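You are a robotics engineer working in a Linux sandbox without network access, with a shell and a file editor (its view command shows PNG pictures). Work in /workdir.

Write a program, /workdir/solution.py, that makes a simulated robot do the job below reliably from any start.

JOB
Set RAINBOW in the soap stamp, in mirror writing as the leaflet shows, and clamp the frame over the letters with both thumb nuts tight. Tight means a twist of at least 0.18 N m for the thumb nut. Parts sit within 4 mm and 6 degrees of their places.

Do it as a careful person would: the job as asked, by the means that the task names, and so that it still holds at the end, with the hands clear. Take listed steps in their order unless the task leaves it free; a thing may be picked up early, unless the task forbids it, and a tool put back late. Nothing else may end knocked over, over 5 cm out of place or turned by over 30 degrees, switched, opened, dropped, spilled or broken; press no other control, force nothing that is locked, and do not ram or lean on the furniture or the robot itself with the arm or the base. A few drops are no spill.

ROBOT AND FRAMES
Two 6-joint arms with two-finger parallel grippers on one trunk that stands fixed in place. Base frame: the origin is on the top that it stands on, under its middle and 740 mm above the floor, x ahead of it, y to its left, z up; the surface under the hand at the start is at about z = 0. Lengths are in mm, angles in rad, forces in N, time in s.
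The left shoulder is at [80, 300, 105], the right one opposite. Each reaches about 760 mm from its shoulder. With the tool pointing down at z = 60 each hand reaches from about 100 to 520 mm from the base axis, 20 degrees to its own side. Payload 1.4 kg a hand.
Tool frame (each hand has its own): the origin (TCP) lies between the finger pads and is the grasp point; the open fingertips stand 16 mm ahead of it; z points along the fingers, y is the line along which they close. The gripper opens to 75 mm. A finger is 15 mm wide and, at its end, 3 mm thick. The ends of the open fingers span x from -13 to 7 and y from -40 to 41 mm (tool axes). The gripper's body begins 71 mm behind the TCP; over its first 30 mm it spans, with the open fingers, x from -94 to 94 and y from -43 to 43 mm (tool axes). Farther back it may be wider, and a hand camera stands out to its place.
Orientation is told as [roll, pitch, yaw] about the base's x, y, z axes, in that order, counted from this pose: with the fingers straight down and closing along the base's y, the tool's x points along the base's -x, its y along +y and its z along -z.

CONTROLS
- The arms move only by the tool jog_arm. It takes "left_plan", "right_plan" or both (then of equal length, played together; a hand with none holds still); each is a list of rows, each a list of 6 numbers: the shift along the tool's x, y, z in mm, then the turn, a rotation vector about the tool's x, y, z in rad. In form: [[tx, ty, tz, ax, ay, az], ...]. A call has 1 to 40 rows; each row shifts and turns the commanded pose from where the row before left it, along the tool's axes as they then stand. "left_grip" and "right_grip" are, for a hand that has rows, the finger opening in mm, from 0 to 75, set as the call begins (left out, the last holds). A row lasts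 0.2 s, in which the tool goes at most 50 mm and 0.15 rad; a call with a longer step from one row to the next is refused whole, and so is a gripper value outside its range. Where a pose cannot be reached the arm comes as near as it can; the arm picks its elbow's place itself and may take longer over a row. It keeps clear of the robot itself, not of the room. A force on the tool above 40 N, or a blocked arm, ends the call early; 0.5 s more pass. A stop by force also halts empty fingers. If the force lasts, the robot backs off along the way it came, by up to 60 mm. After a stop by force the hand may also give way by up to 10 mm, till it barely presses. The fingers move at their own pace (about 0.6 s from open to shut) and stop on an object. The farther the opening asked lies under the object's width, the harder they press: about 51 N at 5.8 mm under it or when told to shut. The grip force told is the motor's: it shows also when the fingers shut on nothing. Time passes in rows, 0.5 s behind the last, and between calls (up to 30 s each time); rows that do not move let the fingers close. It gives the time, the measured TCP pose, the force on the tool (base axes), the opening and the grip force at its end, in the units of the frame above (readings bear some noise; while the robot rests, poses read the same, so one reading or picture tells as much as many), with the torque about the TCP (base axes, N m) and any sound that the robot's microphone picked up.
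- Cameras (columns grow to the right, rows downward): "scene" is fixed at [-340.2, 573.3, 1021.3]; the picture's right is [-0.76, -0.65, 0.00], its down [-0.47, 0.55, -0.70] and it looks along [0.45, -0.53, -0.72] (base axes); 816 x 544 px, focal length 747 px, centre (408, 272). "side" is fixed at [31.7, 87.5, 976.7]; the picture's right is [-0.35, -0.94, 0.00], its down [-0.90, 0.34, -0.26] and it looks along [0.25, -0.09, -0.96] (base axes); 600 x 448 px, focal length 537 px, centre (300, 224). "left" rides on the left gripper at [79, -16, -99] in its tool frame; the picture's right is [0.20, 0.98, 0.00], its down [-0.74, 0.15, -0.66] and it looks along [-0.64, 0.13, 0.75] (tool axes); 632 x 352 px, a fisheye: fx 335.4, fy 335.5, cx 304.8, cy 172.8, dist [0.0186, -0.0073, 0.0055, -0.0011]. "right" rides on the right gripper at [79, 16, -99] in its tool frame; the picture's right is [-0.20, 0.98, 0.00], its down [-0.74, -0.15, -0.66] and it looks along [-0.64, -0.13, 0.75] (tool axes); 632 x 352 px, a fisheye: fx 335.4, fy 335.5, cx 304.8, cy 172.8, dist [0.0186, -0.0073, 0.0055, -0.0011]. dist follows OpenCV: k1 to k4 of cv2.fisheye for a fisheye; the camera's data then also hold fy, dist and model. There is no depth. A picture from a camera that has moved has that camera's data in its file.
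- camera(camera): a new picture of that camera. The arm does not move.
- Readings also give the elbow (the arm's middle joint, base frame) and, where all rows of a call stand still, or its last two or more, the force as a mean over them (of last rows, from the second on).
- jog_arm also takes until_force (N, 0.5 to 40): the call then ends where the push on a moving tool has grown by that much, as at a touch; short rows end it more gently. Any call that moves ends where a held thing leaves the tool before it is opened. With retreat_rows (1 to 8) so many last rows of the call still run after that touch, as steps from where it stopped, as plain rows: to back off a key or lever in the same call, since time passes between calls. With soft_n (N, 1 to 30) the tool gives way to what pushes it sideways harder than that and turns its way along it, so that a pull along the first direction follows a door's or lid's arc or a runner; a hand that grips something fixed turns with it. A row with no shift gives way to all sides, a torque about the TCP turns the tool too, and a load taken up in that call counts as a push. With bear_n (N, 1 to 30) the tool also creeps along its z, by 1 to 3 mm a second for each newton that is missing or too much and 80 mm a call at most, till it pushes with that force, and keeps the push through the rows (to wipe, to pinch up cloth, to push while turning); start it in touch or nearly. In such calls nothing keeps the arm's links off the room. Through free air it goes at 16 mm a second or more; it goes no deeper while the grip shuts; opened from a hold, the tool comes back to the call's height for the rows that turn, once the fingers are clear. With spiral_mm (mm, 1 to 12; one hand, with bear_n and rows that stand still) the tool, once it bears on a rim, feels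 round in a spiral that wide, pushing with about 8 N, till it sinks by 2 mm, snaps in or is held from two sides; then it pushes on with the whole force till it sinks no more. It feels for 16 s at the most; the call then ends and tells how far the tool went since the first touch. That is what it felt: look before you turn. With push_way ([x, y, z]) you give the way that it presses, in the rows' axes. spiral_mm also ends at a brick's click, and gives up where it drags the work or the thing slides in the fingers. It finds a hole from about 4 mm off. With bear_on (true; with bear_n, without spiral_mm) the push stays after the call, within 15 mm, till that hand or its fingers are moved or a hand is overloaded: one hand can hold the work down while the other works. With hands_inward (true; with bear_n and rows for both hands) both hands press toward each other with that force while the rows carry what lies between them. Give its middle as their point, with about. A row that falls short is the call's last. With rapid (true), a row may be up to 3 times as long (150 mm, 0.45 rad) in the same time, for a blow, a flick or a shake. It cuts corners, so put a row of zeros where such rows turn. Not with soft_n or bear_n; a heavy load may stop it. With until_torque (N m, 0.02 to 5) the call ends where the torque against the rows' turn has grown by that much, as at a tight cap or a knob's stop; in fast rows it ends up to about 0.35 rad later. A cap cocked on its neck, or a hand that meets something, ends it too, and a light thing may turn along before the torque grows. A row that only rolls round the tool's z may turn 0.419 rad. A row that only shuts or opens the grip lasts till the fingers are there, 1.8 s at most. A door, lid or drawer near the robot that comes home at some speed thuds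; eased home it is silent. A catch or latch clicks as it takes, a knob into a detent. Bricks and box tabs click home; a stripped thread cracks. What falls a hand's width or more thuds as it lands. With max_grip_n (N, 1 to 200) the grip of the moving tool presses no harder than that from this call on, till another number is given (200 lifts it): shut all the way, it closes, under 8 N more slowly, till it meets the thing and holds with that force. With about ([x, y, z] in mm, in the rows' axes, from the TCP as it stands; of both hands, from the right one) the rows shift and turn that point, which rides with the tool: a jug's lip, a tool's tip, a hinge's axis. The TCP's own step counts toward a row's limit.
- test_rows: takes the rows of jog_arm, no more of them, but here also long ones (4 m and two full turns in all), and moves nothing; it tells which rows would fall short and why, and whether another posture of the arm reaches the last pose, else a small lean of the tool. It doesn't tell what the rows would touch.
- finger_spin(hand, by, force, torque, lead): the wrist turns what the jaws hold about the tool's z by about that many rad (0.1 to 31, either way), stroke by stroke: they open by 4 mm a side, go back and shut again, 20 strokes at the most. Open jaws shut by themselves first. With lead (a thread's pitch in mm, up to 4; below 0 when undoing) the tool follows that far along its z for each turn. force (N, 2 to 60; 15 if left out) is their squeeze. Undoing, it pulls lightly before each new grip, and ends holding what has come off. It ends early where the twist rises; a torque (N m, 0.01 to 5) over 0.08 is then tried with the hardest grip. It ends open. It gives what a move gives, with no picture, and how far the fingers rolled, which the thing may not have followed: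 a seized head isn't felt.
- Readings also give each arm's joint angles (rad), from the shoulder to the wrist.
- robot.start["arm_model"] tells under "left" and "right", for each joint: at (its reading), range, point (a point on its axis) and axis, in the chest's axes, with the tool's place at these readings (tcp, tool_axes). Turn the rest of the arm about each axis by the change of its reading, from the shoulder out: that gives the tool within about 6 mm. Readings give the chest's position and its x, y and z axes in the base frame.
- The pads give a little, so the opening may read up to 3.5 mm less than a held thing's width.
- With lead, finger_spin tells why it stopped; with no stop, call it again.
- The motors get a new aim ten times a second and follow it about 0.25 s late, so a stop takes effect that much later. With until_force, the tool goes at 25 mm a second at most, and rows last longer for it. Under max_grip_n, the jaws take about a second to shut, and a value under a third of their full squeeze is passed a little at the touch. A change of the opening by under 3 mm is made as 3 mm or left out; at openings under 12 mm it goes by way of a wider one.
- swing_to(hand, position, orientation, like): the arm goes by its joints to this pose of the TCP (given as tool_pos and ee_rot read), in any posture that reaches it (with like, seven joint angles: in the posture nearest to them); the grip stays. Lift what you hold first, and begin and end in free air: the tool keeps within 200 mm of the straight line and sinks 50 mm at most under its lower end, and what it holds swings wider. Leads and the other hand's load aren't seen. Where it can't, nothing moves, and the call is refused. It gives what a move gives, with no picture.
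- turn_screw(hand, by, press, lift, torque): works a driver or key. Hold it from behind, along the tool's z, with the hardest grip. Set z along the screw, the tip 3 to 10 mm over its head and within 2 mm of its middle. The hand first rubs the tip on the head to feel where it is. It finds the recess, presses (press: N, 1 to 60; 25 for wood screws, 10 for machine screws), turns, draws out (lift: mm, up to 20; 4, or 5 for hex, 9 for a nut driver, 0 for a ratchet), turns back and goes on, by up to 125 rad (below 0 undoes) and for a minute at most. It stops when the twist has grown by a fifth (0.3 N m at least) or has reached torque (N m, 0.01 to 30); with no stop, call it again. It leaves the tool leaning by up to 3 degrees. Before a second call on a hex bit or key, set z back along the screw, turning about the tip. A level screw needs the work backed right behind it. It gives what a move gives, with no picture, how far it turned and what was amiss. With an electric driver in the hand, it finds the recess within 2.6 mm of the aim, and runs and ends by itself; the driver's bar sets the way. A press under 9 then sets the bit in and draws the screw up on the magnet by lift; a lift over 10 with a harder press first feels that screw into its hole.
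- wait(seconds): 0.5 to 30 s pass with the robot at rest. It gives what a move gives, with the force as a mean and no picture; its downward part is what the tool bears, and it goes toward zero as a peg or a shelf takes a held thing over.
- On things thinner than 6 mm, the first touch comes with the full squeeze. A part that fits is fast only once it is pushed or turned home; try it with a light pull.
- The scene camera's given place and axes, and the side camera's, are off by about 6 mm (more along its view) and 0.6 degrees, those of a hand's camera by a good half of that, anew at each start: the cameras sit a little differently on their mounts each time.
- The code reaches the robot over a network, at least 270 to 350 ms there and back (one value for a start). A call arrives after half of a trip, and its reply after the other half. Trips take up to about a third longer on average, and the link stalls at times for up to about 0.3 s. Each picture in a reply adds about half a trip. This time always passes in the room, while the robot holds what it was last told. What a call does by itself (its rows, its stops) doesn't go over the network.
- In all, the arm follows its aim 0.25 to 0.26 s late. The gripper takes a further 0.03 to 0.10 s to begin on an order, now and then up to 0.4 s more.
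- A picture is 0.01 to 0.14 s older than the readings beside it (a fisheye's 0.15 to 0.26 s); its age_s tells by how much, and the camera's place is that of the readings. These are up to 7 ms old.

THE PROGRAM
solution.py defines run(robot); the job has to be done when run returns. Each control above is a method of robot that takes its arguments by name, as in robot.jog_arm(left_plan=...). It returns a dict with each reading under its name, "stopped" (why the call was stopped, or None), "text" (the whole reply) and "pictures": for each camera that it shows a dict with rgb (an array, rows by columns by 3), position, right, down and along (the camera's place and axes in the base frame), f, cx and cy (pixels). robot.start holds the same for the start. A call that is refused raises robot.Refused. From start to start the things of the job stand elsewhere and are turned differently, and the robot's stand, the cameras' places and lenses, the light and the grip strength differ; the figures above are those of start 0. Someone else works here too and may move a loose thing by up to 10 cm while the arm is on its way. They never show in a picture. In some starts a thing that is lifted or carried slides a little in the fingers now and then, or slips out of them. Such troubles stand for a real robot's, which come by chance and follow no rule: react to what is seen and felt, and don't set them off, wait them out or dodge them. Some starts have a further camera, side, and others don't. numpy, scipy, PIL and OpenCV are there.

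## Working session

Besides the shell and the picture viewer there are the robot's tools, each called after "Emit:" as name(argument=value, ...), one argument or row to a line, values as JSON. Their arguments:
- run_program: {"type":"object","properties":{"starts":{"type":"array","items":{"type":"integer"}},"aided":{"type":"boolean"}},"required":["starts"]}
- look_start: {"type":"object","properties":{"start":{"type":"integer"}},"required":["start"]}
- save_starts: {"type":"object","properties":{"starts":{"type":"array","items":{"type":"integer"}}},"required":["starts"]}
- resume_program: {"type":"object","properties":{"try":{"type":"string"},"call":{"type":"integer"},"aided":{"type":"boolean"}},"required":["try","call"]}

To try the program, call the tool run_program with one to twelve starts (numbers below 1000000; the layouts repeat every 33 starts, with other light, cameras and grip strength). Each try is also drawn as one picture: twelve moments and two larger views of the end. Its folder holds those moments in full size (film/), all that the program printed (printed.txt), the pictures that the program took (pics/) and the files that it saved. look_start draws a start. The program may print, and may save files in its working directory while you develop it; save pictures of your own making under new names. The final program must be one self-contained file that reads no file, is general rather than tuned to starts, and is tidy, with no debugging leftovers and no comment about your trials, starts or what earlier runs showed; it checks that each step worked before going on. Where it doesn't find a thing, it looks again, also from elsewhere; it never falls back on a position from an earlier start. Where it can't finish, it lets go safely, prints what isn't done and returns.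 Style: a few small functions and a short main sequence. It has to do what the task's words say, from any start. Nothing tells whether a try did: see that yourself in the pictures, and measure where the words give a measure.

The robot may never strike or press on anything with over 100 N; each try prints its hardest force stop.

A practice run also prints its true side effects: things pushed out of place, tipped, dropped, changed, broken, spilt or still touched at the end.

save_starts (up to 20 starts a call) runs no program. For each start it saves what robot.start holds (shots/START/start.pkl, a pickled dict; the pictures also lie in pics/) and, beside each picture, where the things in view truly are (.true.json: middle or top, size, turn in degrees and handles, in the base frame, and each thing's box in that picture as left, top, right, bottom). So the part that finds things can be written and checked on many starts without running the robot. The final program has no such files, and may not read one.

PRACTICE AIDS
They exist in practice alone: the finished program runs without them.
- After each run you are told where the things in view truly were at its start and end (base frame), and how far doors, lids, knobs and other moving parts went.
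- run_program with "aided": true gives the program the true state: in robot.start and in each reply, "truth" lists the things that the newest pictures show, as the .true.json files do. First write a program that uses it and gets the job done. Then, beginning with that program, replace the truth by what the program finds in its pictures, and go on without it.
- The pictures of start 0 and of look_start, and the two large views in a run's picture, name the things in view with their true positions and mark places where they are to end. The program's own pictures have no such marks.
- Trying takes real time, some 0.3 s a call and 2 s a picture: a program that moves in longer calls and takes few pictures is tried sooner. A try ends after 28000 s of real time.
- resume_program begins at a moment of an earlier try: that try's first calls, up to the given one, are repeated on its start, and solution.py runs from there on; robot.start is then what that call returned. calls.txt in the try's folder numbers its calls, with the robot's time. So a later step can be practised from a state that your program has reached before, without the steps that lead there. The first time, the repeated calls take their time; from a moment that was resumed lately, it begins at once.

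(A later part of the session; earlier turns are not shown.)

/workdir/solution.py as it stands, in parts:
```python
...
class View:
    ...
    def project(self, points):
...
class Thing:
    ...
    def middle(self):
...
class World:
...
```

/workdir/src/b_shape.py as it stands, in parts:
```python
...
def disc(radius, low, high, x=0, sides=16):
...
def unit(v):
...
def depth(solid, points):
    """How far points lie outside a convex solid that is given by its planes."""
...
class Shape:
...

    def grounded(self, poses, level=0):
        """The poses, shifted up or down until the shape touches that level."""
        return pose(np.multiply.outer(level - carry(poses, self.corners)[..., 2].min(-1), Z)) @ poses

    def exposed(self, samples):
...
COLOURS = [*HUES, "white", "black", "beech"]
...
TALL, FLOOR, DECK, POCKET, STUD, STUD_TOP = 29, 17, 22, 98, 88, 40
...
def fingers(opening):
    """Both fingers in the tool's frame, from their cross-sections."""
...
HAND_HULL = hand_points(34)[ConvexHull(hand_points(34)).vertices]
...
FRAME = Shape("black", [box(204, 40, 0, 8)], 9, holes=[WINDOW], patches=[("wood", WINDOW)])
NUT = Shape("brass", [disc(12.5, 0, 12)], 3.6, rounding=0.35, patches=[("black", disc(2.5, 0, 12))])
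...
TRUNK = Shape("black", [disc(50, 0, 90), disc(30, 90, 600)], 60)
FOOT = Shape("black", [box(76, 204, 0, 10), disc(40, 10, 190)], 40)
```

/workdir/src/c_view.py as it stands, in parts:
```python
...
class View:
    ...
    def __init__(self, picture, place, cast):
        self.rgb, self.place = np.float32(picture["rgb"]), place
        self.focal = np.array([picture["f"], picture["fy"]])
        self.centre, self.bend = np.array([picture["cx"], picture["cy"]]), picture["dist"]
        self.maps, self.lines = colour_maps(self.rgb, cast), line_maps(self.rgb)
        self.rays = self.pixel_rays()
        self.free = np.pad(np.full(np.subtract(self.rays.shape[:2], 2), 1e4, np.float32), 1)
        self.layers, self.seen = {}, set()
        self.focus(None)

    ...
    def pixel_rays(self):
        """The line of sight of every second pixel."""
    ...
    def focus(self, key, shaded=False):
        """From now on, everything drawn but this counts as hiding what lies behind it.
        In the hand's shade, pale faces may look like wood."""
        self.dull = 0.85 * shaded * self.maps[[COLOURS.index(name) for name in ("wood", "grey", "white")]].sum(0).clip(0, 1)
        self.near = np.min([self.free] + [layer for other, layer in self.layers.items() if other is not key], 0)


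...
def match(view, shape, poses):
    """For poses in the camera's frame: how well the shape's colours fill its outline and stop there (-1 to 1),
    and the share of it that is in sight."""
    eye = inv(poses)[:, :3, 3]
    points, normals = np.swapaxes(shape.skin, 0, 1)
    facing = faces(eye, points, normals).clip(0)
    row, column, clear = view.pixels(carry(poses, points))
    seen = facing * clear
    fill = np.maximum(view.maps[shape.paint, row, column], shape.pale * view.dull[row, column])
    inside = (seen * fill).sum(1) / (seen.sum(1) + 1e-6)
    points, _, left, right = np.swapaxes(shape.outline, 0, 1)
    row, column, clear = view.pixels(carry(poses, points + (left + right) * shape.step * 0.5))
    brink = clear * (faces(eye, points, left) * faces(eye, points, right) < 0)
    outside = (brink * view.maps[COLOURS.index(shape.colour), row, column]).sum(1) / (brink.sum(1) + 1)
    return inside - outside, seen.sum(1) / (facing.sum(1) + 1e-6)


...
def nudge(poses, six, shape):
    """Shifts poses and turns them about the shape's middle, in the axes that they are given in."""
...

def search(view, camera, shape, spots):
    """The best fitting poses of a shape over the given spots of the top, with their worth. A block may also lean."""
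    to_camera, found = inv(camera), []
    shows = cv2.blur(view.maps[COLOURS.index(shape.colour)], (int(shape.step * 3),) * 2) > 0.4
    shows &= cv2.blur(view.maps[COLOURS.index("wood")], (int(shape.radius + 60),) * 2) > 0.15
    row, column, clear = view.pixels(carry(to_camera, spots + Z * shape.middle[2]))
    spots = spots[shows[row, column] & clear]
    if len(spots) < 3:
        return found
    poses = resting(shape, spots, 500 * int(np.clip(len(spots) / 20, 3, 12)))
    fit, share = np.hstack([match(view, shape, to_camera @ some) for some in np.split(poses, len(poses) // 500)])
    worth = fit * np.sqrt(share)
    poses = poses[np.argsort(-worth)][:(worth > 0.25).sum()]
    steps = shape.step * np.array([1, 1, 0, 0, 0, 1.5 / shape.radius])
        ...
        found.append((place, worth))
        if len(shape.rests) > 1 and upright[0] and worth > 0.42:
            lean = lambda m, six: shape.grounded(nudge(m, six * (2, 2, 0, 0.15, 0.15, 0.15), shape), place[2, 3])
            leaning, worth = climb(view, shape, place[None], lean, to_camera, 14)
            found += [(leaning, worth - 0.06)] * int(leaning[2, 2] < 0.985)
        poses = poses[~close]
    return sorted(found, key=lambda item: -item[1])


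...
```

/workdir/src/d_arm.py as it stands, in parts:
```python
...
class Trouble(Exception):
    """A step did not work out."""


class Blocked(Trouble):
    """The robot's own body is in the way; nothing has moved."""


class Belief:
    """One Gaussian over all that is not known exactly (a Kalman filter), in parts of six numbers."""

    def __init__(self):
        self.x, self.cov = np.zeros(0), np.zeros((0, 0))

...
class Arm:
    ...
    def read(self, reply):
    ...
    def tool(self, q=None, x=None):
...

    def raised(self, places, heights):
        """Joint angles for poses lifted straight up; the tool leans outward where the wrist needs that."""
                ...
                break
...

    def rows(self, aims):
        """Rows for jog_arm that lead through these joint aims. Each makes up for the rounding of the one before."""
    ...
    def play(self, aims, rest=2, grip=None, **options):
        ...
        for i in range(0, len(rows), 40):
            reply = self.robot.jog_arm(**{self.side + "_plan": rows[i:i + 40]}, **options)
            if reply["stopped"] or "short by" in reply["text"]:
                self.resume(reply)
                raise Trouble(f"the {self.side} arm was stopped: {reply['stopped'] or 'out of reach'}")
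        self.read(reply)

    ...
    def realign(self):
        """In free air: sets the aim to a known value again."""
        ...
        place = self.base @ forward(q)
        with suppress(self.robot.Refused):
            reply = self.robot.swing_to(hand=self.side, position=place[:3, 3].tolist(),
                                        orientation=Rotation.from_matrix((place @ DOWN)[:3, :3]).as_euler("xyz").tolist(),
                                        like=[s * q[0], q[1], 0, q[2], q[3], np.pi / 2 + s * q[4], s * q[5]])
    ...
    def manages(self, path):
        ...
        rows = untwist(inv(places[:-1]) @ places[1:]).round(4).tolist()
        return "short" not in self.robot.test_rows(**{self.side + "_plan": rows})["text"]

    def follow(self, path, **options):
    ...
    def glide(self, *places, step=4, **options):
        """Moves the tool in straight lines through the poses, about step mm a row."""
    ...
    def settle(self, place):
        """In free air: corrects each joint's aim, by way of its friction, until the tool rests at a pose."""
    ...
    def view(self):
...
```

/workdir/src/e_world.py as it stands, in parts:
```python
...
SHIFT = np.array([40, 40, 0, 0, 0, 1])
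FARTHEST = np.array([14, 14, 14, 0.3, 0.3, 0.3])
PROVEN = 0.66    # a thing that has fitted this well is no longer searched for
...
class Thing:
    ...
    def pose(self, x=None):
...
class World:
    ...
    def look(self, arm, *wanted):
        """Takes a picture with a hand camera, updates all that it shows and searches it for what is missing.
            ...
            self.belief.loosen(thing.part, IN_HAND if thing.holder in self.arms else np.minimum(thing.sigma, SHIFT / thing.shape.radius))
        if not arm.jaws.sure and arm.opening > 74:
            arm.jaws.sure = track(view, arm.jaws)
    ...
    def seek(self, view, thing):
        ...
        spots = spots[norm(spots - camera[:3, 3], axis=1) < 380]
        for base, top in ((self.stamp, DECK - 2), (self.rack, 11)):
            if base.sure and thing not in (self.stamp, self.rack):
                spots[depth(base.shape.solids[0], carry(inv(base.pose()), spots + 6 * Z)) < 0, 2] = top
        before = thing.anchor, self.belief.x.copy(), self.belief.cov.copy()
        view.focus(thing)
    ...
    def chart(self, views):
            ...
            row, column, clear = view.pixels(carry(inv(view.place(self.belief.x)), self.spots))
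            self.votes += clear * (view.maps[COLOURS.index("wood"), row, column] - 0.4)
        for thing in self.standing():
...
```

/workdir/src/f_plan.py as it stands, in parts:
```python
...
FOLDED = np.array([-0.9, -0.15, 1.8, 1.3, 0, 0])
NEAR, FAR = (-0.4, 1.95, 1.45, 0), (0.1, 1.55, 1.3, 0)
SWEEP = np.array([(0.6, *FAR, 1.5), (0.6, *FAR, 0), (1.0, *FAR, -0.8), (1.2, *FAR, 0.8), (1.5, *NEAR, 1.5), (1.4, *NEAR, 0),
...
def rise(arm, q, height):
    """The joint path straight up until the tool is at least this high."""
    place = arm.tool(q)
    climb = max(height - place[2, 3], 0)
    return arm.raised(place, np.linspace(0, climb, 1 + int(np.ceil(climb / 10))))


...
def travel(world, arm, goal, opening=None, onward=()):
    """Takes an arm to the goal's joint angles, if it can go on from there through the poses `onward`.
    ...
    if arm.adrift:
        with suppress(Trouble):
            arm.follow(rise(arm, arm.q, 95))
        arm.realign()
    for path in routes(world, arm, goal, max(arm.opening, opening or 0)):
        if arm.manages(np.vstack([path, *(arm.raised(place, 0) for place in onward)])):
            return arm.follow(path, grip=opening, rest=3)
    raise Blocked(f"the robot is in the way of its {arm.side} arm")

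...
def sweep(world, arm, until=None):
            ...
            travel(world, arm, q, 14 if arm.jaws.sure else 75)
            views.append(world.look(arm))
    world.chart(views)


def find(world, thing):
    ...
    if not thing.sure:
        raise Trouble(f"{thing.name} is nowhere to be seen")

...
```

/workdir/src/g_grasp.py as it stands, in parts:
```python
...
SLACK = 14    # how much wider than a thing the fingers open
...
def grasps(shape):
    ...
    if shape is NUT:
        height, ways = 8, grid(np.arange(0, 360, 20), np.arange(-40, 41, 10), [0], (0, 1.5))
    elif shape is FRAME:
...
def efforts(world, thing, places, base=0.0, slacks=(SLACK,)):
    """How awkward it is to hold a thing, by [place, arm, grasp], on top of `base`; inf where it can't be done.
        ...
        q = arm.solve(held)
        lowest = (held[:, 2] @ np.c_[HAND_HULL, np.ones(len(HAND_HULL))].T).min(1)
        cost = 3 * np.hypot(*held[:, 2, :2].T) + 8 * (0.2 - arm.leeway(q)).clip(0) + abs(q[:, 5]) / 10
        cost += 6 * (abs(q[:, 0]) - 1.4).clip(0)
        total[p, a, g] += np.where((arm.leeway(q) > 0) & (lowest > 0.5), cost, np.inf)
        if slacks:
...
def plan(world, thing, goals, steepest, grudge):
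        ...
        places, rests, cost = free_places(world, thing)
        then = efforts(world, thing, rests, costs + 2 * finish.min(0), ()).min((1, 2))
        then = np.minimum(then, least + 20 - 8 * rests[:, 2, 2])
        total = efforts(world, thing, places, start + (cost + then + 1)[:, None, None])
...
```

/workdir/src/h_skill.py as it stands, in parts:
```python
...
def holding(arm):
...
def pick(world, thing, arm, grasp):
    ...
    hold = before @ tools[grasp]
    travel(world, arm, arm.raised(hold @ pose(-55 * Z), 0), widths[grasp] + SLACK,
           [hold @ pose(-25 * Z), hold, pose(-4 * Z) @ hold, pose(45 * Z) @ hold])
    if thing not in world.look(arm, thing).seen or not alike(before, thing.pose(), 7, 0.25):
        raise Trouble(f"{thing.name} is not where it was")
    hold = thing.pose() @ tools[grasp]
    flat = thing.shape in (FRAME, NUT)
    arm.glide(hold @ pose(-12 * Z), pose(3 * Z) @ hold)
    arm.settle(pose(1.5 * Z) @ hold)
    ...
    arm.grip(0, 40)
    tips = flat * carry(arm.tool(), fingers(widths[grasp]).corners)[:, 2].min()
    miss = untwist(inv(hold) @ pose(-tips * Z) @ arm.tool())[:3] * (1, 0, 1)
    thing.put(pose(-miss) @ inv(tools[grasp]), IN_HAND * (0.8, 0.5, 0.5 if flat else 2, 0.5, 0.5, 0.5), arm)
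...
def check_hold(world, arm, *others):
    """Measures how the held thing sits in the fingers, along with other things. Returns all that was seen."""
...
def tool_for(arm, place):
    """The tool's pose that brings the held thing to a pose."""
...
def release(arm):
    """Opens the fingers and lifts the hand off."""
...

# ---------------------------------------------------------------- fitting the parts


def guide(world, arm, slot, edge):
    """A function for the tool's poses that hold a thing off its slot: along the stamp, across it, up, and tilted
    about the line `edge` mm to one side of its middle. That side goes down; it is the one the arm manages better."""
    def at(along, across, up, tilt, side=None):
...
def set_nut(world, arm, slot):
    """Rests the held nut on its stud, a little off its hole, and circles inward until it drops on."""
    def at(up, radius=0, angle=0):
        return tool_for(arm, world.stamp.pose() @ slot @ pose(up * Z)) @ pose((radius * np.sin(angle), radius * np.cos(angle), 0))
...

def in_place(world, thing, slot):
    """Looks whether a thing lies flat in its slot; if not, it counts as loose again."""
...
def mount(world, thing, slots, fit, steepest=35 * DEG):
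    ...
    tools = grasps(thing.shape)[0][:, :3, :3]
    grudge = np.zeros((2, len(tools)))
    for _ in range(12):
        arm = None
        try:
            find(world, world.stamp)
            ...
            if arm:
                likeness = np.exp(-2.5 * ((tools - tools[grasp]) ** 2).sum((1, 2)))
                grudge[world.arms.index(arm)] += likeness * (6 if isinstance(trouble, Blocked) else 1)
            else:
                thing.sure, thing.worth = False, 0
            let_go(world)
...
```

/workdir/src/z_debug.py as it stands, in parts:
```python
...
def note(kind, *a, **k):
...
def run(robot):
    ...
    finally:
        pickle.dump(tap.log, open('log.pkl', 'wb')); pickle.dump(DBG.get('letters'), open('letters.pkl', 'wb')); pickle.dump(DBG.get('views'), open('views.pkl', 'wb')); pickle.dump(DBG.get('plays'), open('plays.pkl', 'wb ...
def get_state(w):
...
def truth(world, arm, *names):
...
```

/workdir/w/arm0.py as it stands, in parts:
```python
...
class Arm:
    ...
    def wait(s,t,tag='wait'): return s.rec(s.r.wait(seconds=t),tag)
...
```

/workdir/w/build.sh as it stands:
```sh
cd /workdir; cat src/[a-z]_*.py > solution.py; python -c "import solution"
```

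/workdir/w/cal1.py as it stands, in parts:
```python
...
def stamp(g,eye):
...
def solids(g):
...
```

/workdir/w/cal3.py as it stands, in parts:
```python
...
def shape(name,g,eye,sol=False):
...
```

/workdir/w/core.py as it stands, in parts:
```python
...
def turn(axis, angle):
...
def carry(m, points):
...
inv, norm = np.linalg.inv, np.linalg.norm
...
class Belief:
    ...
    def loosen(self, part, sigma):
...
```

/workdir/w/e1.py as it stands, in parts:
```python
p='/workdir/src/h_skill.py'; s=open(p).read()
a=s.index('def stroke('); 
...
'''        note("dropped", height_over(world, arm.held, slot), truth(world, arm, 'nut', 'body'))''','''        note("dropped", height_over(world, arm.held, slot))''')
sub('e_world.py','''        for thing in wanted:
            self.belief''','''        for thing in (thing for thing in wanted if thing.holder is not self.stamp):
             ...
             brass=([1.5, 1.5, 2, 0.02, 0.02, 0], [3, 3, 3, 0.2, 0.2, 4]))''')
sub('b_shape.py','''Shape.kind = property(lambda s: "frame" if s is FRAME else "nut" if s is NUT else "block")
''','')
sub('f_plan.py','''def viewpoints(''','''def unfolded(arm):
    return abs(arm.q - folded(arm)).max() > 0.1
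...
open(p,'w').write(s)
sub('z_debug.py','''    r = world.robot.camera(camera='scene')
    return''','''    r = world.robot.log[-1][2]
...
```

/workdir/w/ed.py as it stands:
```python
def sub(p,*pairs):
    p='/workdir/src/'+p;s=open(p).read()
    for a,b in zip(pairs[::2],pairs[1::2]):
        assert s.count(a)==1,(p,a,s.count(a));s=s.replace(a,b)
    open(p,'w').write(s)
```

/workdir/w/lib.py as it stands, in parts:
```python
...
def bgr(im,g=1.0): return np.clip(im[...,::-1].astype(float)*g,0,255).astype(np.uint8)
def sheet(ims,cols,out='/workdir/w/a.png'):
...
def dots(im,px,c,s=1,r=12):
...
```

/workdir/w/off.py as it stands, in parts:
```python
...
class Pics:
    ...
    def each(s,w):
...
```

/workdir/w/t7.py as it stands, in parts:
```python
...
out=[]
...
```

```bash
cd /workdir/w; cp -r ../src src_old3; cat > e2.py <<'E'
from ed import sub
sub('b_shape.py','disc(40, 10, 190)], 40)','disc(36, 10, 80), disc(20, 80, 190)], 40)',
'''    def grounded(self, poses, level=0):
        """The poses, shifted up or down until the shape touches that level."""
        return pose(np.multiply.outer(level - carry(poses, self.corners)[..., 2].min(-1), Z)) @ poses
''','''    def bottom(self, poses):
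        return carry(poses, self.corners)[..., 2].min(-1)

    def grounded(self, poses, level=0):
        """The poses, shifted up or down until the shape touches that level."""
        return pose(np.multiply.outer(level - self.bottom(poses), Z)) @ poses
''')
sub('c_view.py','''        self.rays = self.pixel_rays()
''','''        self.bare = self.maps[COLOURS.index("wood")].copy()
        self.dull = self.maps[[COLOURS.index(name) for name in ("wood", "grey", "white")]].sum(0).clip(0, 1)
        self.rays = self.pixel_rays()
''',
'''        self.dull = 0.85 * shaded * self.maps[[COLOURS.index(name) for name in ("wood", "grey", "white")]].sum(0).clip(0, 1)
        self.near = np.min([self.free] + [layer for other, layer in self.layers.items() if other is not key], 0)
''','''        self.shade = 0.85 * shaded
        self.near = np.min([self.free] + [layer for other, layer in self.layers.items() if other is not key], 0)
''',
'shape.pale * view.dull[row, column])','shape.pale * view.shade * view.dull[row, column])',
'cv2.blur(view.maps[COLOURS.index("wood")], (int','cv2.blur(view.bare, (int',
'''def search(view''','''def leaning(view, to_camera, shape, place):
    """The best fitting pose of a shape that is tilted out of a resting pose, and its worth."""
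    def vary(poses, six):
        poses = nudge(poses, six * (2, 2, 2, 0.15, 0.15, 0.15), shape)
        return shape.grounded(poses, shape.bottom(poses).clip(0, shape.bottom(place)))

    tilted, worth = climb(view, shape, place[None], vary, to_camera, 14)
    return tilted, (worth - 0.06) * (tilted[2, :3] @ place[2, :3] < 0.985)


def search(view''',
'''        if len(shape.rests) > 1 and upright[0] and worth > 0.42:
            lean = lambda m, six: shape.grounded(nudge(m, six * (2, 2, 0, 0.15, 0.15, 0.15), shape), place[2, 3])
            leaning, worth = climb(view, shape, place[None], lean, to_camera, 14)
            found += [(leaning, worth - 0.06)] * int(leaning[2, 2] < 0.985)
''','''        if len(shape.rests) > 1 and worth > (0.42 if upright[0] else 0.48):
            tilted.append(leaning(view, to_camera, shape, place))
''',
'to_camera, found = inv(camera), []','to_camera, found, tilted = inv(camera), [], []',
'return sorted(found, key','return sorted(found + tilted, key')
sub('d_arm.py','''    """A step did not work out."""
''','''    """A step did not work out. The cost is how many attempts that counts for."""
    cost = 1
''','''nothing has moved."""
''','''nothing has moved."""
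    cost = 0.2


class Lost(Trouble):
    """A thing was searched for in vain."""
    cost = 5
''',
'''            reply = self.robot.jog_arm(**{self.side + "_plan": rows[i:i + 40]}, **options)
''','''            try:
                reply = self.robot.jog_arm(**{self.side + "_plan": rows[i:i + 40]}, **options)
            except self.robot.Refused as refusal:
                reply = dict(self.robot.wait(seconds=0.5), stopped=refusal)
''',
'''        return "short" not in self.robot.test_rows(**{self.side + "_plan": rows})["text"]
''','''        with suppress(self.robot.Refused):
            return "short" not in self.robot.test_rows(**{self.side + "_plan": rows})["text"]
''',
'''    def raised(self, places, heights):''','''    def outward(self, place):
        """The level direction from the arm's foot to a pose."""
        return unit((place - self.base)[:3, 3] * (1, 1, 0))

    def raised(self, places, heights):''')
sub('e_world.py','''        for base, top in ((self.stamp, DECK - 2), (self.rack, 11)):
            if base.sure and thing not in (self.stamp, self.rack):
                spots[depth(base.shape.solids[0], carry(inv(base.pose()), spots + 6 * Z)) < 0, 2] = top
''','''        for base, top in ((self.stamp, DECK - 2), (self.rack, 11), (self.frame, 7.5)):
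            if base.sure and thing not in (self.stamp, self.rack, base) and base.holder not in self.arms:
                local = carry(inv(base.pose()), spots) * (1, 1, 0) + Z
                spots[depth(base.shape.solids[0], local) < 0, 2] = base.pose()[2, 3].clip(0) + top
''',
'(view.maps[COLOURS.index("wood"), row, column] - 0.4)','(view.bare[row, column] - 0.4)')
sub('f_plan.py','''    """The joint path straight up until the tool is at least this high."""
    place = arm.tool(q)
    climb = max(height - place[2, 3], 0)
    return arm.raised(place, np.linspace(0, climb, 1 + int(np.ceil(climb / 10))))
''','''    """The joint path straight up until the tool is at least this high. Close to the arm's foot, its upper
    part slants outward."""
    place = arm.tool(q)
    climb = max(height - place[2, 3], 0)
    lifts = np.linspace(0, climb, 1 + int(np.ceil(climb / 10)))
    slant = (lifts - max(60 - place[2, 3], 0)).clip(0) * 0.7 * (q[2] > CRAMPED)
    return arm.raised(pose(np.outer(slant, arm.outward(place))) @ place, lifts)


def recover(arm):
    """After a stop: takes the hand into free air, upward or else backward, and sets its aim anew."""
    try:
        arm.follow(rise(arm, arm.q, 95))
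    except Trouble:
        with suppress(Trouble):
            arm.glide(arm.tool() @ pose(-50 * Z))
    arm.realign()
''','''        with suppress(Trouble):
            arm.follow(rise(arm, arm.q, 95))
        arm.realign()
    for path''','''        recover(arm)
    for path''',
'''NEAR, FAR =''','''CRAMPED = 2.35    # with the elbow bent farther, the hand comes close to the arm's own foot
NEAR, FAR =''',
'''            views.append(world.look(arm))
''','''            views.append(world.look(arm))
            del views[-1].maps, views[-1].lines
''',
'raise Trouble(f"{thing.name} is nowhere','raise Lost(f"{thing.name} is nowhere')
sub('g_grasp.py','np.arange(-40, 41, 10), [0], (0, 1.5))','(-35, -28, -20, -10, 0, 10, 20, 28, 35), [0], (0, 1.5))',
'''        lowest = (held[:, 2] @ np.c_[HAND_HULL, np.ones(len(HAND_HULL))].T).min(1)
''','''        lowest = held[:, 2, 3] + (np.float32(held[:, 2, :3]) @ np.float32(HAND_HULL.T)).min(1)
''',
'''        cost += 6 * (abs(q[:, 0]) - 1.4).clip(0)
''','''        cost += 6 * (abs(q[:, 0]) - 1.4).clip(0) + 15 * (q[:, 2] - CRAMPED).clip(0)
''',
'''        then = efforts(world, thing, rests, costs + 2 * finish.min(0), ()).min((1, 2))
''','''        then = np.hstack([efforts(world, thing, some, costs + 2 * finish.min(0), ()).min((1, 2)) for some in np.split(rests, 12)])
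''')
s=open('/workdir/src/h_skill.py').read()
a=s.index('    def at(up, radius=0, angle=0):');b=s.index('def in_place')
s=s[:a]+'''    def at(up, aside=(0, 0)):
        return tool_for(arm, world.stamp.pose() @ pose((*aside, up)) @ slot)

    for first in (0, np.pi, 0):
        travel(world, arm, arm.raised(at(34), 0))
        check_hold(world, arm, world.stamp, world.frame)
        arm.glide(at(11))
        check_hold(world, arm, world.stamp, world.frame)
        closing = (inv(world.stamp.pose()) @ at(0))[:2, :2] @ turn(Z, first)[:2, 1]
        heights, drift = [], np.zeros(2)
        for spot in [5 * closing, *TAPS]:
            top = max(heights, default=4)
            arm.settle(at(top + 3.5, spot - drift))
            arm.glide(at(top - 6.5, spot - drift), step=1.5)
            *landed, height = (inv(world.stamp.pose()) @ arm.held.pose() - slot)[:3, 3]
            note("tap", spot, np.array(landed), round(height, 1))
            if heights and height < top - 1.8:
                return release(arm)
            heights.append(height)
            drift = (drift + 0.4 * (landed - spot)).clip(-3, 3)
            arm.glide(pose(4 * Z) @ arm.tool(), step=1.5)
    raise Trouble(f"{arm.held.name} does not go onto its stud")


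'''+s[b:]
open('/workdir/src/h_skill.py','w').write(s)
sub('h_skill.py','Rests the held nut on its stud, a little off its hole, and circles inward until it drops on.','Taps the held nut on its stud, first beside its hole and then round about the middle, until it drops on.',
'''# ---------------------------------------------------------------- fitting the parts

''','''# ---------------------------------------------------------------- fitting the parts

TAPS = [1.1 * i ** 0.5 * np.array([np.cos(2.4 * i), np.sin(2.4 * i)]) for i in range(14)]    # a sunflower's pattern

''',
'''    travel(world, arm, arm.raised(hold @ pose(-55 * Z), 0), widths[grasp] + SLACK,
           [hold @ pose(-25 * Z), hold, pose(-4 * Z) @ hold, pose(45 * Z) @ hold])
''','''    worst = pose(-6 * arm.outward(hold)) @ hold
    travel(world, arm, arm.raised(hold @ pose(-55 * Z), 0), widths[grasp] + SLACK,
           [worst @ pose(-25 * Z), worst, pose(-4 * Z) @ worst, pose(40 * Z) @ worst])
''',
'''    tips = flat * carry(arm.tool(), fingers(widths[grasp]).corners)[:, 2].min()
''','''    tips = flat * (fingers(widths[grasp]).bottom(arm.tool()) - ground)
''',
'''    flat = thing.shape in (FRAME, NUT)
''','''    flat, ground = thing.shape in (FRAME, NUT), thing.shape.bottom(thing.pose()).clip(0)
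''',
'''        with suppress(Trouble):
            if arm.held:
                release(arm)
''','''        with suppress(Trouble):
            if holding(arm):
                arm.glide(pose(-arm.held.shape.bottom(arm.held.pose()) * Z) @ arm.tool(), until_force=15)
        with suppress(Trouble):
            if arm.held:
                release(arm)
''',
'''    grudge = np.zeros((2, len(tools)))
    for _ in range(12):
        arm = None
''','''    grudge, attempts = np.zeros((2, len(tools))), 0
    while attempts < 12:
        arm, attempts = None, attempts + 1
''',
'''            if arm:
                likeness = np.exp(-2.5 * ((tools - tools[grasp]) ** 2).sum((1, 2)))
                grudge[world.arms.index(arm)] += likeness * (6 if isinstance(trouble, Blocked) else 1)
''','''            attempts += trouble.cost - 1
            if arm:
                apart = ((tools - tools[grasp]) ** 2).sum((1, 2))
                grudge[world.arms.index(arm)] += 20 * (apart < 0.01) if isinstance(trouble, Blocked) else np.exp(-2.5 * apart)
''')
sub('z_debug.py',"print('cpu', round(time.process_time() - t))","import resource; print('cpu', round(time.process_time() - t), 'MB', resource.getrusage(0).ru_maxrss // 1024)")
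E
python e2.py; sh build.sh; export OMP_NUM_THREADS=1; python t7.py; cat t5.py
```

```text
0  R:r2 A:r2 I:r5 N:r2 B:r3 O:r3 W:r6 f:r4 n:r2 n:l4 6
1  R:r3 A:l>7r2 I:l>7r4 N:l>6r2 B:r>6r3 O:l>6r3 W:r5 f:r4 n:l2 n:l4 12
2  R:r1 A:r2 I:r6 N:r3 B:r4 O:l>7r2 W:r3 f:r4 n:r2 n:r3 8
3  R:r2 A:r4 I:r8 N:r6 B:r6 O:r3 W:l>5r2 f:r4 n:r2 n:l2 8
4  R:r2 A:l>5r2 I:r8 N:r2 B:r3 O:r3 W:r3 f:r4 n:r2 n:l>8l2 8
6  R:r2 A:r6 I:r6 N:r3 B:r4 O:r3 W:r5 f:r4 n:r2 n:l2 6
5  R:r2 A:l>9r2 I:l>7r4 N:l>5r2 B:r6 O:r3 W:l>6r4 f:r4 n:l2 n:l5 10
8  R:r3 A:r3 I:r5 N:r3 B:r3 O:r3 W:r2 f:r4 n:r2 n:r2 6
7  R:r2 A:l>5r2 I:r4 N:l>5r2 B:r5 O:r6 W:r2 f:r4 n:r2 n:r2 8
9  R:r2 A:l>5r2 I:r8 N:r3 B:r4 O:r4 W:l>6r2 f:r4 n:r2 n:r2 8
10  R:l2 A:r3 I:r5 N:r3 B:l>6r3 O:l>5r2 W:r5 f:r4 n:r2 n:l6 8
12  R:l2 A:r4 I:r6 N:r3 B:r>5r3 O:r6 W:l>4r2 f:r4 n:r4 n:r2 7
11  R:l2 A:l>5r2 I:r5 N:l>5r2 B:r>7r3 O:l>9r2 W:r3 f:r4 n:l2 n:l2 11
13  R:r2 A:r3 I:r5 N:r3 B:r>6r3 O:r3 W:l>4r2 f:r4 n:r2 n:r2 8
14  R:r2 A:l>6r2 I:r4 N:r3 B:r>6r3 O:r4 W:r2 f:r4 n:r2 n:r2 7
15  R:r2 A:r3 I:r6 N:r2 B:r3 O:r4 W:l>5r2 f:r4 n:r2 n:l2 7
16  R:l2 A:l>9r2 I:r4 N:r3 B:r4 O:r3 W:l>6r4 f:l4 n:l2 n:l>7l2 9
18  R:r2 A:r>5r3 I:r8 N:r2 B:r3 O:r2 W:r>6r2 f:r4 n:r2 n:l2 9
17  R:l3 A:l>5r2 I:l>7r4 N:l>5r2 B:l>6r3 O:l>5r2 W:r2 f:r4 n:r2 n:l2 13
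20  R:r5 A:l>5r2 I:r5 N:r2 B:r3 O:r3 W:r4 f:r4 n:r2 n:r2 7
19  R:l1 A:l>5r3 I:r4 N:r2 B:l>5r3 O:l>8r3 W:l>6r4 f:r4 n:l2 n:l2 11
21  R:r2 A:r3 I:r5 N:r6 B:r3 O:l>6r2 W:r3 f:r4 n:l2 n:l2 8
22  R:r>4r2 A:l>5r3 I:r5 N:r3 B:r3 O:r2 W:r2 f:r4 n:r2 n:r2 8
23  R:l2 A:l>5r2 I:r8 N:r2 B:r3 O:r>8r2 W:l>5r2 f:r4 n:r2 n:r2 11
24  R:l4 A:l>9r2 I:r5 N:r2 B:r5 O:l>5r2 W:l>5r2 f:r4 n:l2 n:r2 11
25  R:r2 A:r3 I:l>7r4 N:r3 B:l>6r3 O:r2 W:l>4r2 f:r4 n:r2 n:l2 10
26  R:r3 A:r2 I:l>7r4 N:l>5r2 B:l>9r3 O:r3 W:r2 f:r4 n:l2 n:l2 10
27  R:l2 A:r2 I:r4 N:r6 B:r3 O:r6 W:l>6r4 f:r5 n:l2 n:l>8l2 9
28  R:l3 A:l>8r6 I:r8 N:r6 B:l>10r6 O:l>12r6 W:l>9l7 f:l4 n:l2 n:l2 9
29  R:l2 A:r3 I:r5 N:l>5r2 B:r5 O:l>5r2 W:r2 f:r4 n:l7 n:r2 11
30  R:r2 A:l>5r2 I:r4 N:r3 B:l>5r3 O:r4 W:r>5r2 f:r4 n:r2 n:l2 9
31  R:l2 A:r3 I:r5 N:l>5r2 B:r5 O:r3 W:l>5r2 f:r4 n:l2 n:l2 9
32  R:r2 A:r3 I:r8 N:r3 B:r>6r3 O:r6 W:l>6r2 f:r4 n:r2 n:r2 9
import sys;sys.path.insert(0,'/workdir')
from off import *
import solution as S
def one(d):
    o='/tmp/o/'+os.path.basename(d);os.system(f'rm -rf {o}; mkdir -p {o}');R=Pics(d);os.chdir(o);S.DBG['n']=0;w=S.World(R);O=true_poses(R.st);V=[];t0=time.time()
    for i,arm in enumerate(R.each(w)):
        V.append(w.look(arm))
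        if len(V)==11: w.chart(V);V=[]
        if i==21: break
    r=[]
    for t in w.things:
        if t.anchor is None: r.append(t.name+'?');continue
        T=O[t.name] if 'nut' not in t.name else min(O['nut 1'],O['nut 2'],key=lambda M:norm(M[:3,3]-t.middle()))
        e=t.middle()-carry(T,t.shape.middle[None])[0];ro=np.degrees(untwist(inv(T)@t.pose())[3:]);yaw=ro[2] if t.name in 'RABW' or t.name=='stamp' else (ro[2]+90)%180-90
        r.append(f"{t.name}{'' if t.sure else '~'}({e[0]:.0f},{e[1]:.0f},{e[2]:.0f}"+(f" {yaw:.0f}°" if 'nut' not in t.name else '')+(f" tilt{np.degrees(np.arccos(t.pose()[2,2])):.0f}" if t.pose()[2,2]<.997 else '')+')')
    pickle.dump(S.DBG.pop('letters',[]),open('letters.pkl','wb'))
    print(R.st,' '.join(r),'rej',open('dbg.txt').read().count('!!'),round(time.time()-t0),flush=True)
if __name__=='__main__':
    from multiprocessing import Pool
    Pool(2).map(one,[os.path.abspath(d) for g in sys.argv[1:] for d in sorted(glob.glob('../runs/'+g))],1)/workdir/w/t7.py:4: SyntaxWarning: "is" with 'str' literal. Did you mean "=="?
  core.note=lambda k,*a,**kw: out.append(f"{a[1][0]}{'' if a[3] is 'direct' else '>'}{kw['cost']:.0f}") if k=='plan' else None
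```

```bash
cd /workdir/w; export OMP_NUM_THREADS=1; ls ../runs/032*/log.pkl ../runs/030*/log.pkl; python t5.py 032_start11 032_start9 032_start16 032_start5 032_start4 032_start27
```

```text
../runs/030_start1/log.pkl
../runs/030_start11/log.pkl
../runs/030_start2/log.pkl
../runs/030_start28/log.pkl
../runs/030_start7/log.pkl
../runs/030_start9/log.pkl
../runs/032_start11/log.pkl
../runs/032_start16/log.pkl
../runs/032_start27/log.pkl
../runs/032_start4/log.pkl
../runs/032_start5/log.pkl
../runs/032_start9/log.pkl
9 stamp(-1,-0,0 -0°) frame(-1,-2,0 -1°) R(0,-1,2 -2° tilt19) A(0,-1,-1 1°) I(-1,1,-0 1°) N(-2,0,1 -1°) B(-0,1,0 -4°) O(-1,-0,-0 -0°) W(-1,1,1 0°) nut 1(-1,0,-0) nut 2(-2,-0,-0) rack(19,4,-0 -1°) rej 15 25
11 stamp(-3,1,0 -0°) frame(-5,4,1 1°) R(-2,1,-1 0°) A(-3,2,-1 -1°) I(-4,3,-7 -46° tilt84) N(-1,1,-1 2°) B(-4,1,-0 0°) O(-1,5,-0 -2° tilt6) W(-4,1,-8 -125° tilt91) nut 1(-3,1,-1) nut 2(-2,1,0) rack(-3,7,1 -1°) rej 28 35
16 stamp(-3,-1,0 -0°) frame(-2,-0,-0 -1°) R(-1,-3,-1 -13°) A(-1,-0,-1 -2°) I(-3,-1,-1 0°) N(-3,-0,-1 1°) B(-3,-1,0 -1°) O(-3,0,-0 1°) W(-2,0,-1 -1°) nut 1(-2,0,-1) nut 2(-4,-0,-0) rack(-3,-1,1 -0°) rej 34 30
5 stamp(-0,-0,0 -0°) frame(-1,-0,0 -0°) R(-1,-1,-1 -0°) A(1,1,1 -1°) I(1,0,-0 -1°) N(1,-0,-1 0°) B(-0,-2,-1 2°) O(-1,-1,-2 1°) W(1,-1,-1 -0°) nut 1(1,-0,-0) nut 2(0,-1,-1) rack(-0,-1,-0 -0°) rej 41 28
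4 stamp(-0,-0,-0 -0°) frame(-1,-1,1 0°) R(-0,-0,-0 -1°) A(-1,0,-0 -0°) I(-1,1,-0 -3°) N(-1,0,-0 -0°) B(-1,-1,1 2°) O(-0,0,0 -1°) W(0,-0,-1 3°) nut 1(-1,-1,-0) nut 2(-1,-0,1) rack(-1,-1,1 0°) rej 1 18
27 stamp(0,-1,0 -0°) frame(-0,-2,-0 -1°) R(1,-2,-0 3°) A(-1,-2,0 -1°) I(0,0,-0 -3°) N(2,0,-0 2°) B(1,-2,-2 1°) O(0,-2,-0 -0°) W(1,-1,0 -1°) nut 1(-0,-3,0) nut 2(1,-2,-0) rack(0,-2,0 -0°) rej 37 28
```

```bash
cd /workdir/w; python - <<'E'
from lib import *
for n,t in truth(11).items():
    if 'yellow l' in n or 'frame' in n or 'purple' in n: print(n,t)
E
grep -o "^#[0-9]*\|[ ?]I[ !\[][^ ]*[ ]*[.0-9m/]*" /tmp/o/032_start11/dbg.txt | tr '\n' ' '; cat crops.py
```

```text
yellow letter block {'name': 'yellow letter block', 'centre': [266.0, -105.0, 10.0], 'size': [10.0, 28.0, 29.0], 'yaw': 102.0, 'tilt': 67, 'foot_top_z': [0.0, 20.0]}
purple letter block {'name': 'purple letter block', 'centre': [330.0, -130.0, 9.0], 'size': [17.0, 28.0, 29.0], 'yaw': 119.0, 'tilt': 90, 'foot_top_z': [0.0, 17.0]}
clamp frame {'name': 'clamp frame', 'centre': [250.0, -105.0, 4.0], 'size': [204.0, 40.0, 8.0], 'yaw': 12.0, 'tilt': 0, 'foot_top_z': [0.0, 8.0]}
#0 ?I[262,-94]L.67  #1 #2 ?I[78,24]L.44  ?I[79,24].41  #3 ?I[259,-115]L.63  ?I[260,-114]L.62  ?I[250,-102]L.58  ?I[255,-99].46  #4 ?I[63,25]L.43  ?I[64,27].39  #5 ?I[241,-118]L.62  ?I[240,-116]L.61  ?I[240,-122]L.54  ?I[246,-112].54  ?I[248,-115].52  ?I[242,-117]L.50  ?I[75,19]L.39  #6 ?I[255,-105].56  ?I[242,-114]L.56  ?I[245,-114]L.55  ?I[254,-105].50  #7 ?I[292,-367]L.52  ?I[293,-367]L.52  #8 ?I[296,-365]L.57  ?I[293,-362]L.56  ?I[303,-415]L.54  ?I[304,-416]L.54  ?I[291,-421].49  ?I[319,-376]L.41  #9 ?I[283,-422]L.39  ?I[297,-418]L.38 #10 ?I[322,-399]L.55  ?I[325,-400]L.52  ?I[490,-458].42  #12 #13 ?I[260,-87]L.67  ?I[262,-93].66  #14 ?I[263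,-94].71  ?I[262,-88]L.66  ?I[259,-94]L.64  ?I[256,-91]L.60  ?I[85,41]L.43  #15 ?I[252,-89]L.64  ?I[257,-93]L.62  ?I[242,-100]L.62  ?I[256,-90]L.61  ?I[252,-96]L.58  ?I[255,-98].50  #16 ?I[71,38]L.43  #17 ?I[322,267]L.45  ?I[77,45]L.43  ?I[316,253].41  #18 ?I[65,46]L.40  ?I[80,45].39  #19 #20 ?I[314,250]L.40  #21 #22 # crops.py RUN n... : central crops of debug pictures
import sys,cv2,glob,numpy as np
d=glob.glob(f'/workdir/runs/{sys.argv[1]}')[0];ims=[]
for n in sys.argv[2:]:
    im=cv2.imread(glob.glob(f'{d}/dbg/{int(n):03d}_*')[0])[40:520,330:930];im=cv2.resize(im,None,fx=.66,fy=.66,interpolation=cv2.INTER_AREA);cv2.putText(im,n,(4,14),0,.5,(0,255,255),1);ims.append(im)
while len(ims)%4 and len(ims)>4: ims.append(ims[0]*0)
cv2.imwrite('/workdir/w/m1.png',np.vstack([np.hstack(ims[i:i+4]) for i in range(0,len(ims),4)]))
```

```bash
cd /workdir/w; export OMP_NUM_THREADS=1; cat > t19.py <<'E'
import sys;sys.path.insert(0,'/workdir')
from off import *
import solution as S
d='/workdir/runs/032_start11';R=Pics(d);os.chdir('/tmp/o');w=S.World(R);ims=[]
for i,arm in enumerate(R.each(w)):
    v=w.look(arm);t=w.blocks[2]
    if t.anchor is None: continue
    place=inv(v.place(w.belief.x))@t.pose();c=v.project(carry(place,t.shape.middle[None]))[0]
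    if 30<c[0]<600 and 30<c[1]<320 and place[2,3]>0:
        im=cv2.resize(bgr(255*(v.rgb/255)**.7),None,fx=3,fy=3,interpolation=cv2.INTER_CUBIC);dots(im,v.project(carry(place,t.shape.edges[::2,0])),(255,0,0),3,10)
        im=cv2.copyMakeBorder(im,150,150,150,150,0);x,y=(c*3).astype(int);im=im[y:y+300,x:x+300].copy()
        cv2.putText(im,f'{i} {t.sure} w{t.worth:.2f} t{np.degrees(np.arccos(t.pose()[2,2])):.0f} z{t.middle()[2]:.1f}',(3,14),0,.5,(255,255,255),1);ims.append(im)
    if len(ims)==12: break
sheet(ims,4,'/workdir/w/m1.png')
E
python t19.py
```

```text
(no output)
```

View /workdir/w/m1.png

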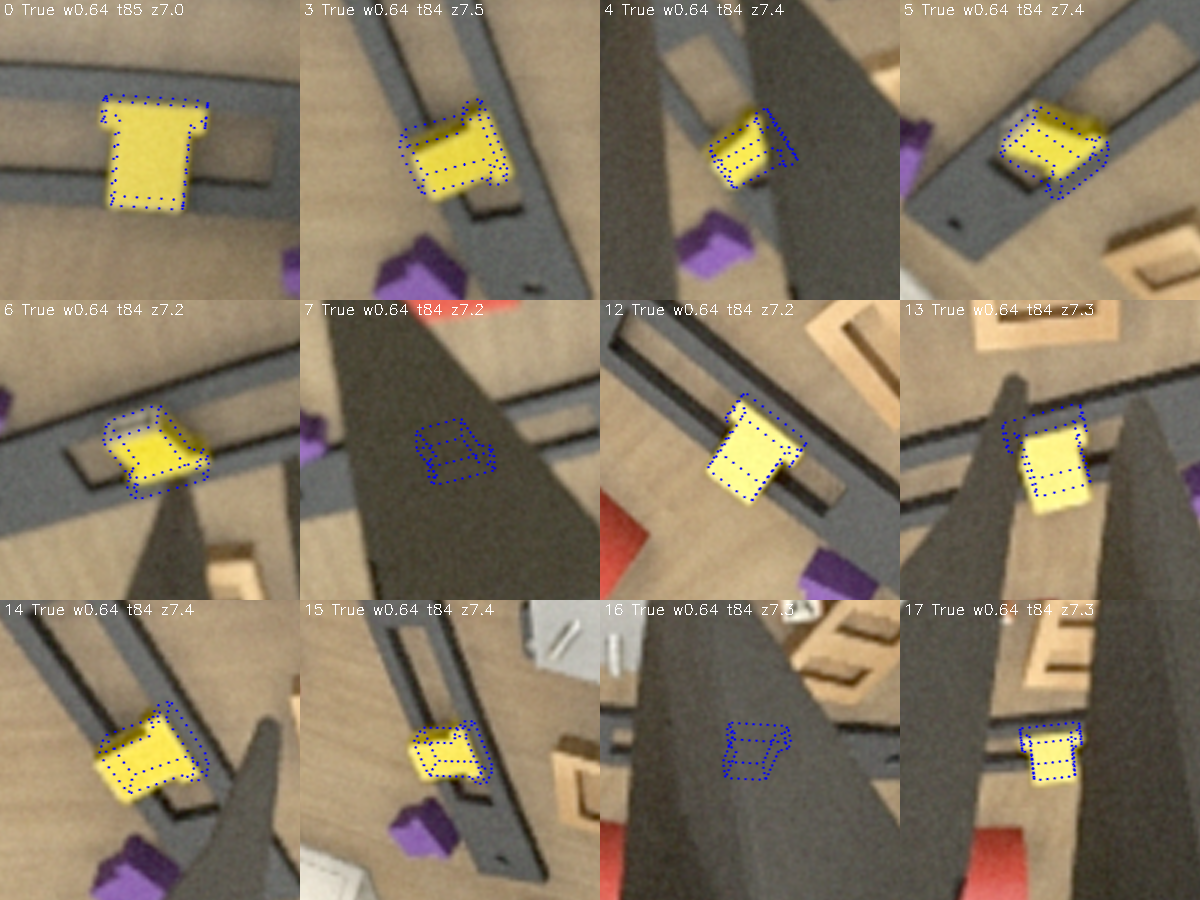

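```bash
cd /workdir/w; export OMP_NUM_THREADS=1; cat > e3.py <<'E'
from ed import sub
sub('e_world.py','''        if not arm.jaws.sure and arm.opening > 74:''','''        for block in (block for block in self.blocks if block.worth < PROVEN and not block.holder):
            self.belief.loosen(block.part, WOBBLE)
        if not arm.jaws.sure and arm.opening > 74:''',
'''FARTHEST =''','''WOBBLE = np.array([1, 1, 1, 0.1, 0.1, 0.05])
FARTHEST =''')
E
python e3.py; sh build.sh; python t19.py;  python t5.py 032_start11 032_start9 032_start16 032_start5 030_start28 030_start7
```

```text
9 stamp(-1,-0,0 -0°) frame(-1,-2,0 -1°) R(-0,-0,3 -0° tilt17) A(0,-1,-1 1°) I(-1,0,-0 1°) N(-2,0,0 -1°) B(-0,0,0 -4°) O(-1,-0,-0 -0°) W(-1,1,1 0°) nut 1(-1,0,-0) nut 2(-2,-1,-0) rack(18,4,-0 -1°) rej 15 24
11 stamp(-3,1,0 -0°) frame(-5,4,0 1°) R(-3,0,0 0°) A(-3,2,-1 1°) I(-4,3,-7 -46° tilt84) N(-2,1,-1 2°) B(-4,1,-0 1°) O(-1,5,0 -3° tilt6) W(-4,1,-8 -124° tilt92) nut 1(-3,1,-1) nut 2(-3,1,0) rack(-3,11,-1 -0°) rej 26 35
16 stamp(-2,-1,0 -0°) frame(-2,-0,-0 -1°) R(-2,-2,-0 -0°) A(-1,-0,-1 -3°) I(-3,-1,-0 -0°) N(-3,1,-1 -0°) B(-3,-1,-0 -1°) O(-3,-0,-0 1°) W(-2,-0,-1 -1°) nut 1(-1,-0,-1) nut 2(-4,-1,0) rack(-3,-1,0 -0°) rej 35 34
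5 stamp(2,-0,0 -0°) frame(3,-1,-1 0°) R(-4,3,-0 4°) A(2,1,4 -1°) I(1,1,0 -0°) N(2,2,-1 1°) B(-1,0,4 3°) O(-2,2,0 1°) W(-156,-548,1 116° tilt81) nut 1(1,-0,-1) nut 2(2,-0,-1) rack(2,1,-2 -0°) rej 27 30
7 stamp(-0,1,0 -0°) frame(-3,-0,-1 -0°) R(-1,0,-7 -30° tilt86) A(2,-0,-0 1°) I(-1,-1,0 0°) N(1,2,-0 -0°) B(-3,-0,0 -2°) O(2,1,-0 1°) W(1,2,-0 1°) nut 1(-0,2,0) nut 2(0,2,0) rack(1,0,-1 -0°) rej 10 18
28 stamp(-1,-3,0 -0°) frame(-2,-4,0 -0°) R(-1,-2,1 -0°) A(1,-2,-1 -0°) I(-1,-3,-9 -3° tilt90) N(-0,-3,-0 -7° tilt5) B(-1,-2,0 1°) O(-1,-1,-1 -1°) W(0,-3,0 3°) nut 1(-1,-4,-1) nut 2(0,-2,0) rack(-1,-3,-1 -0°) rej 30 35
```

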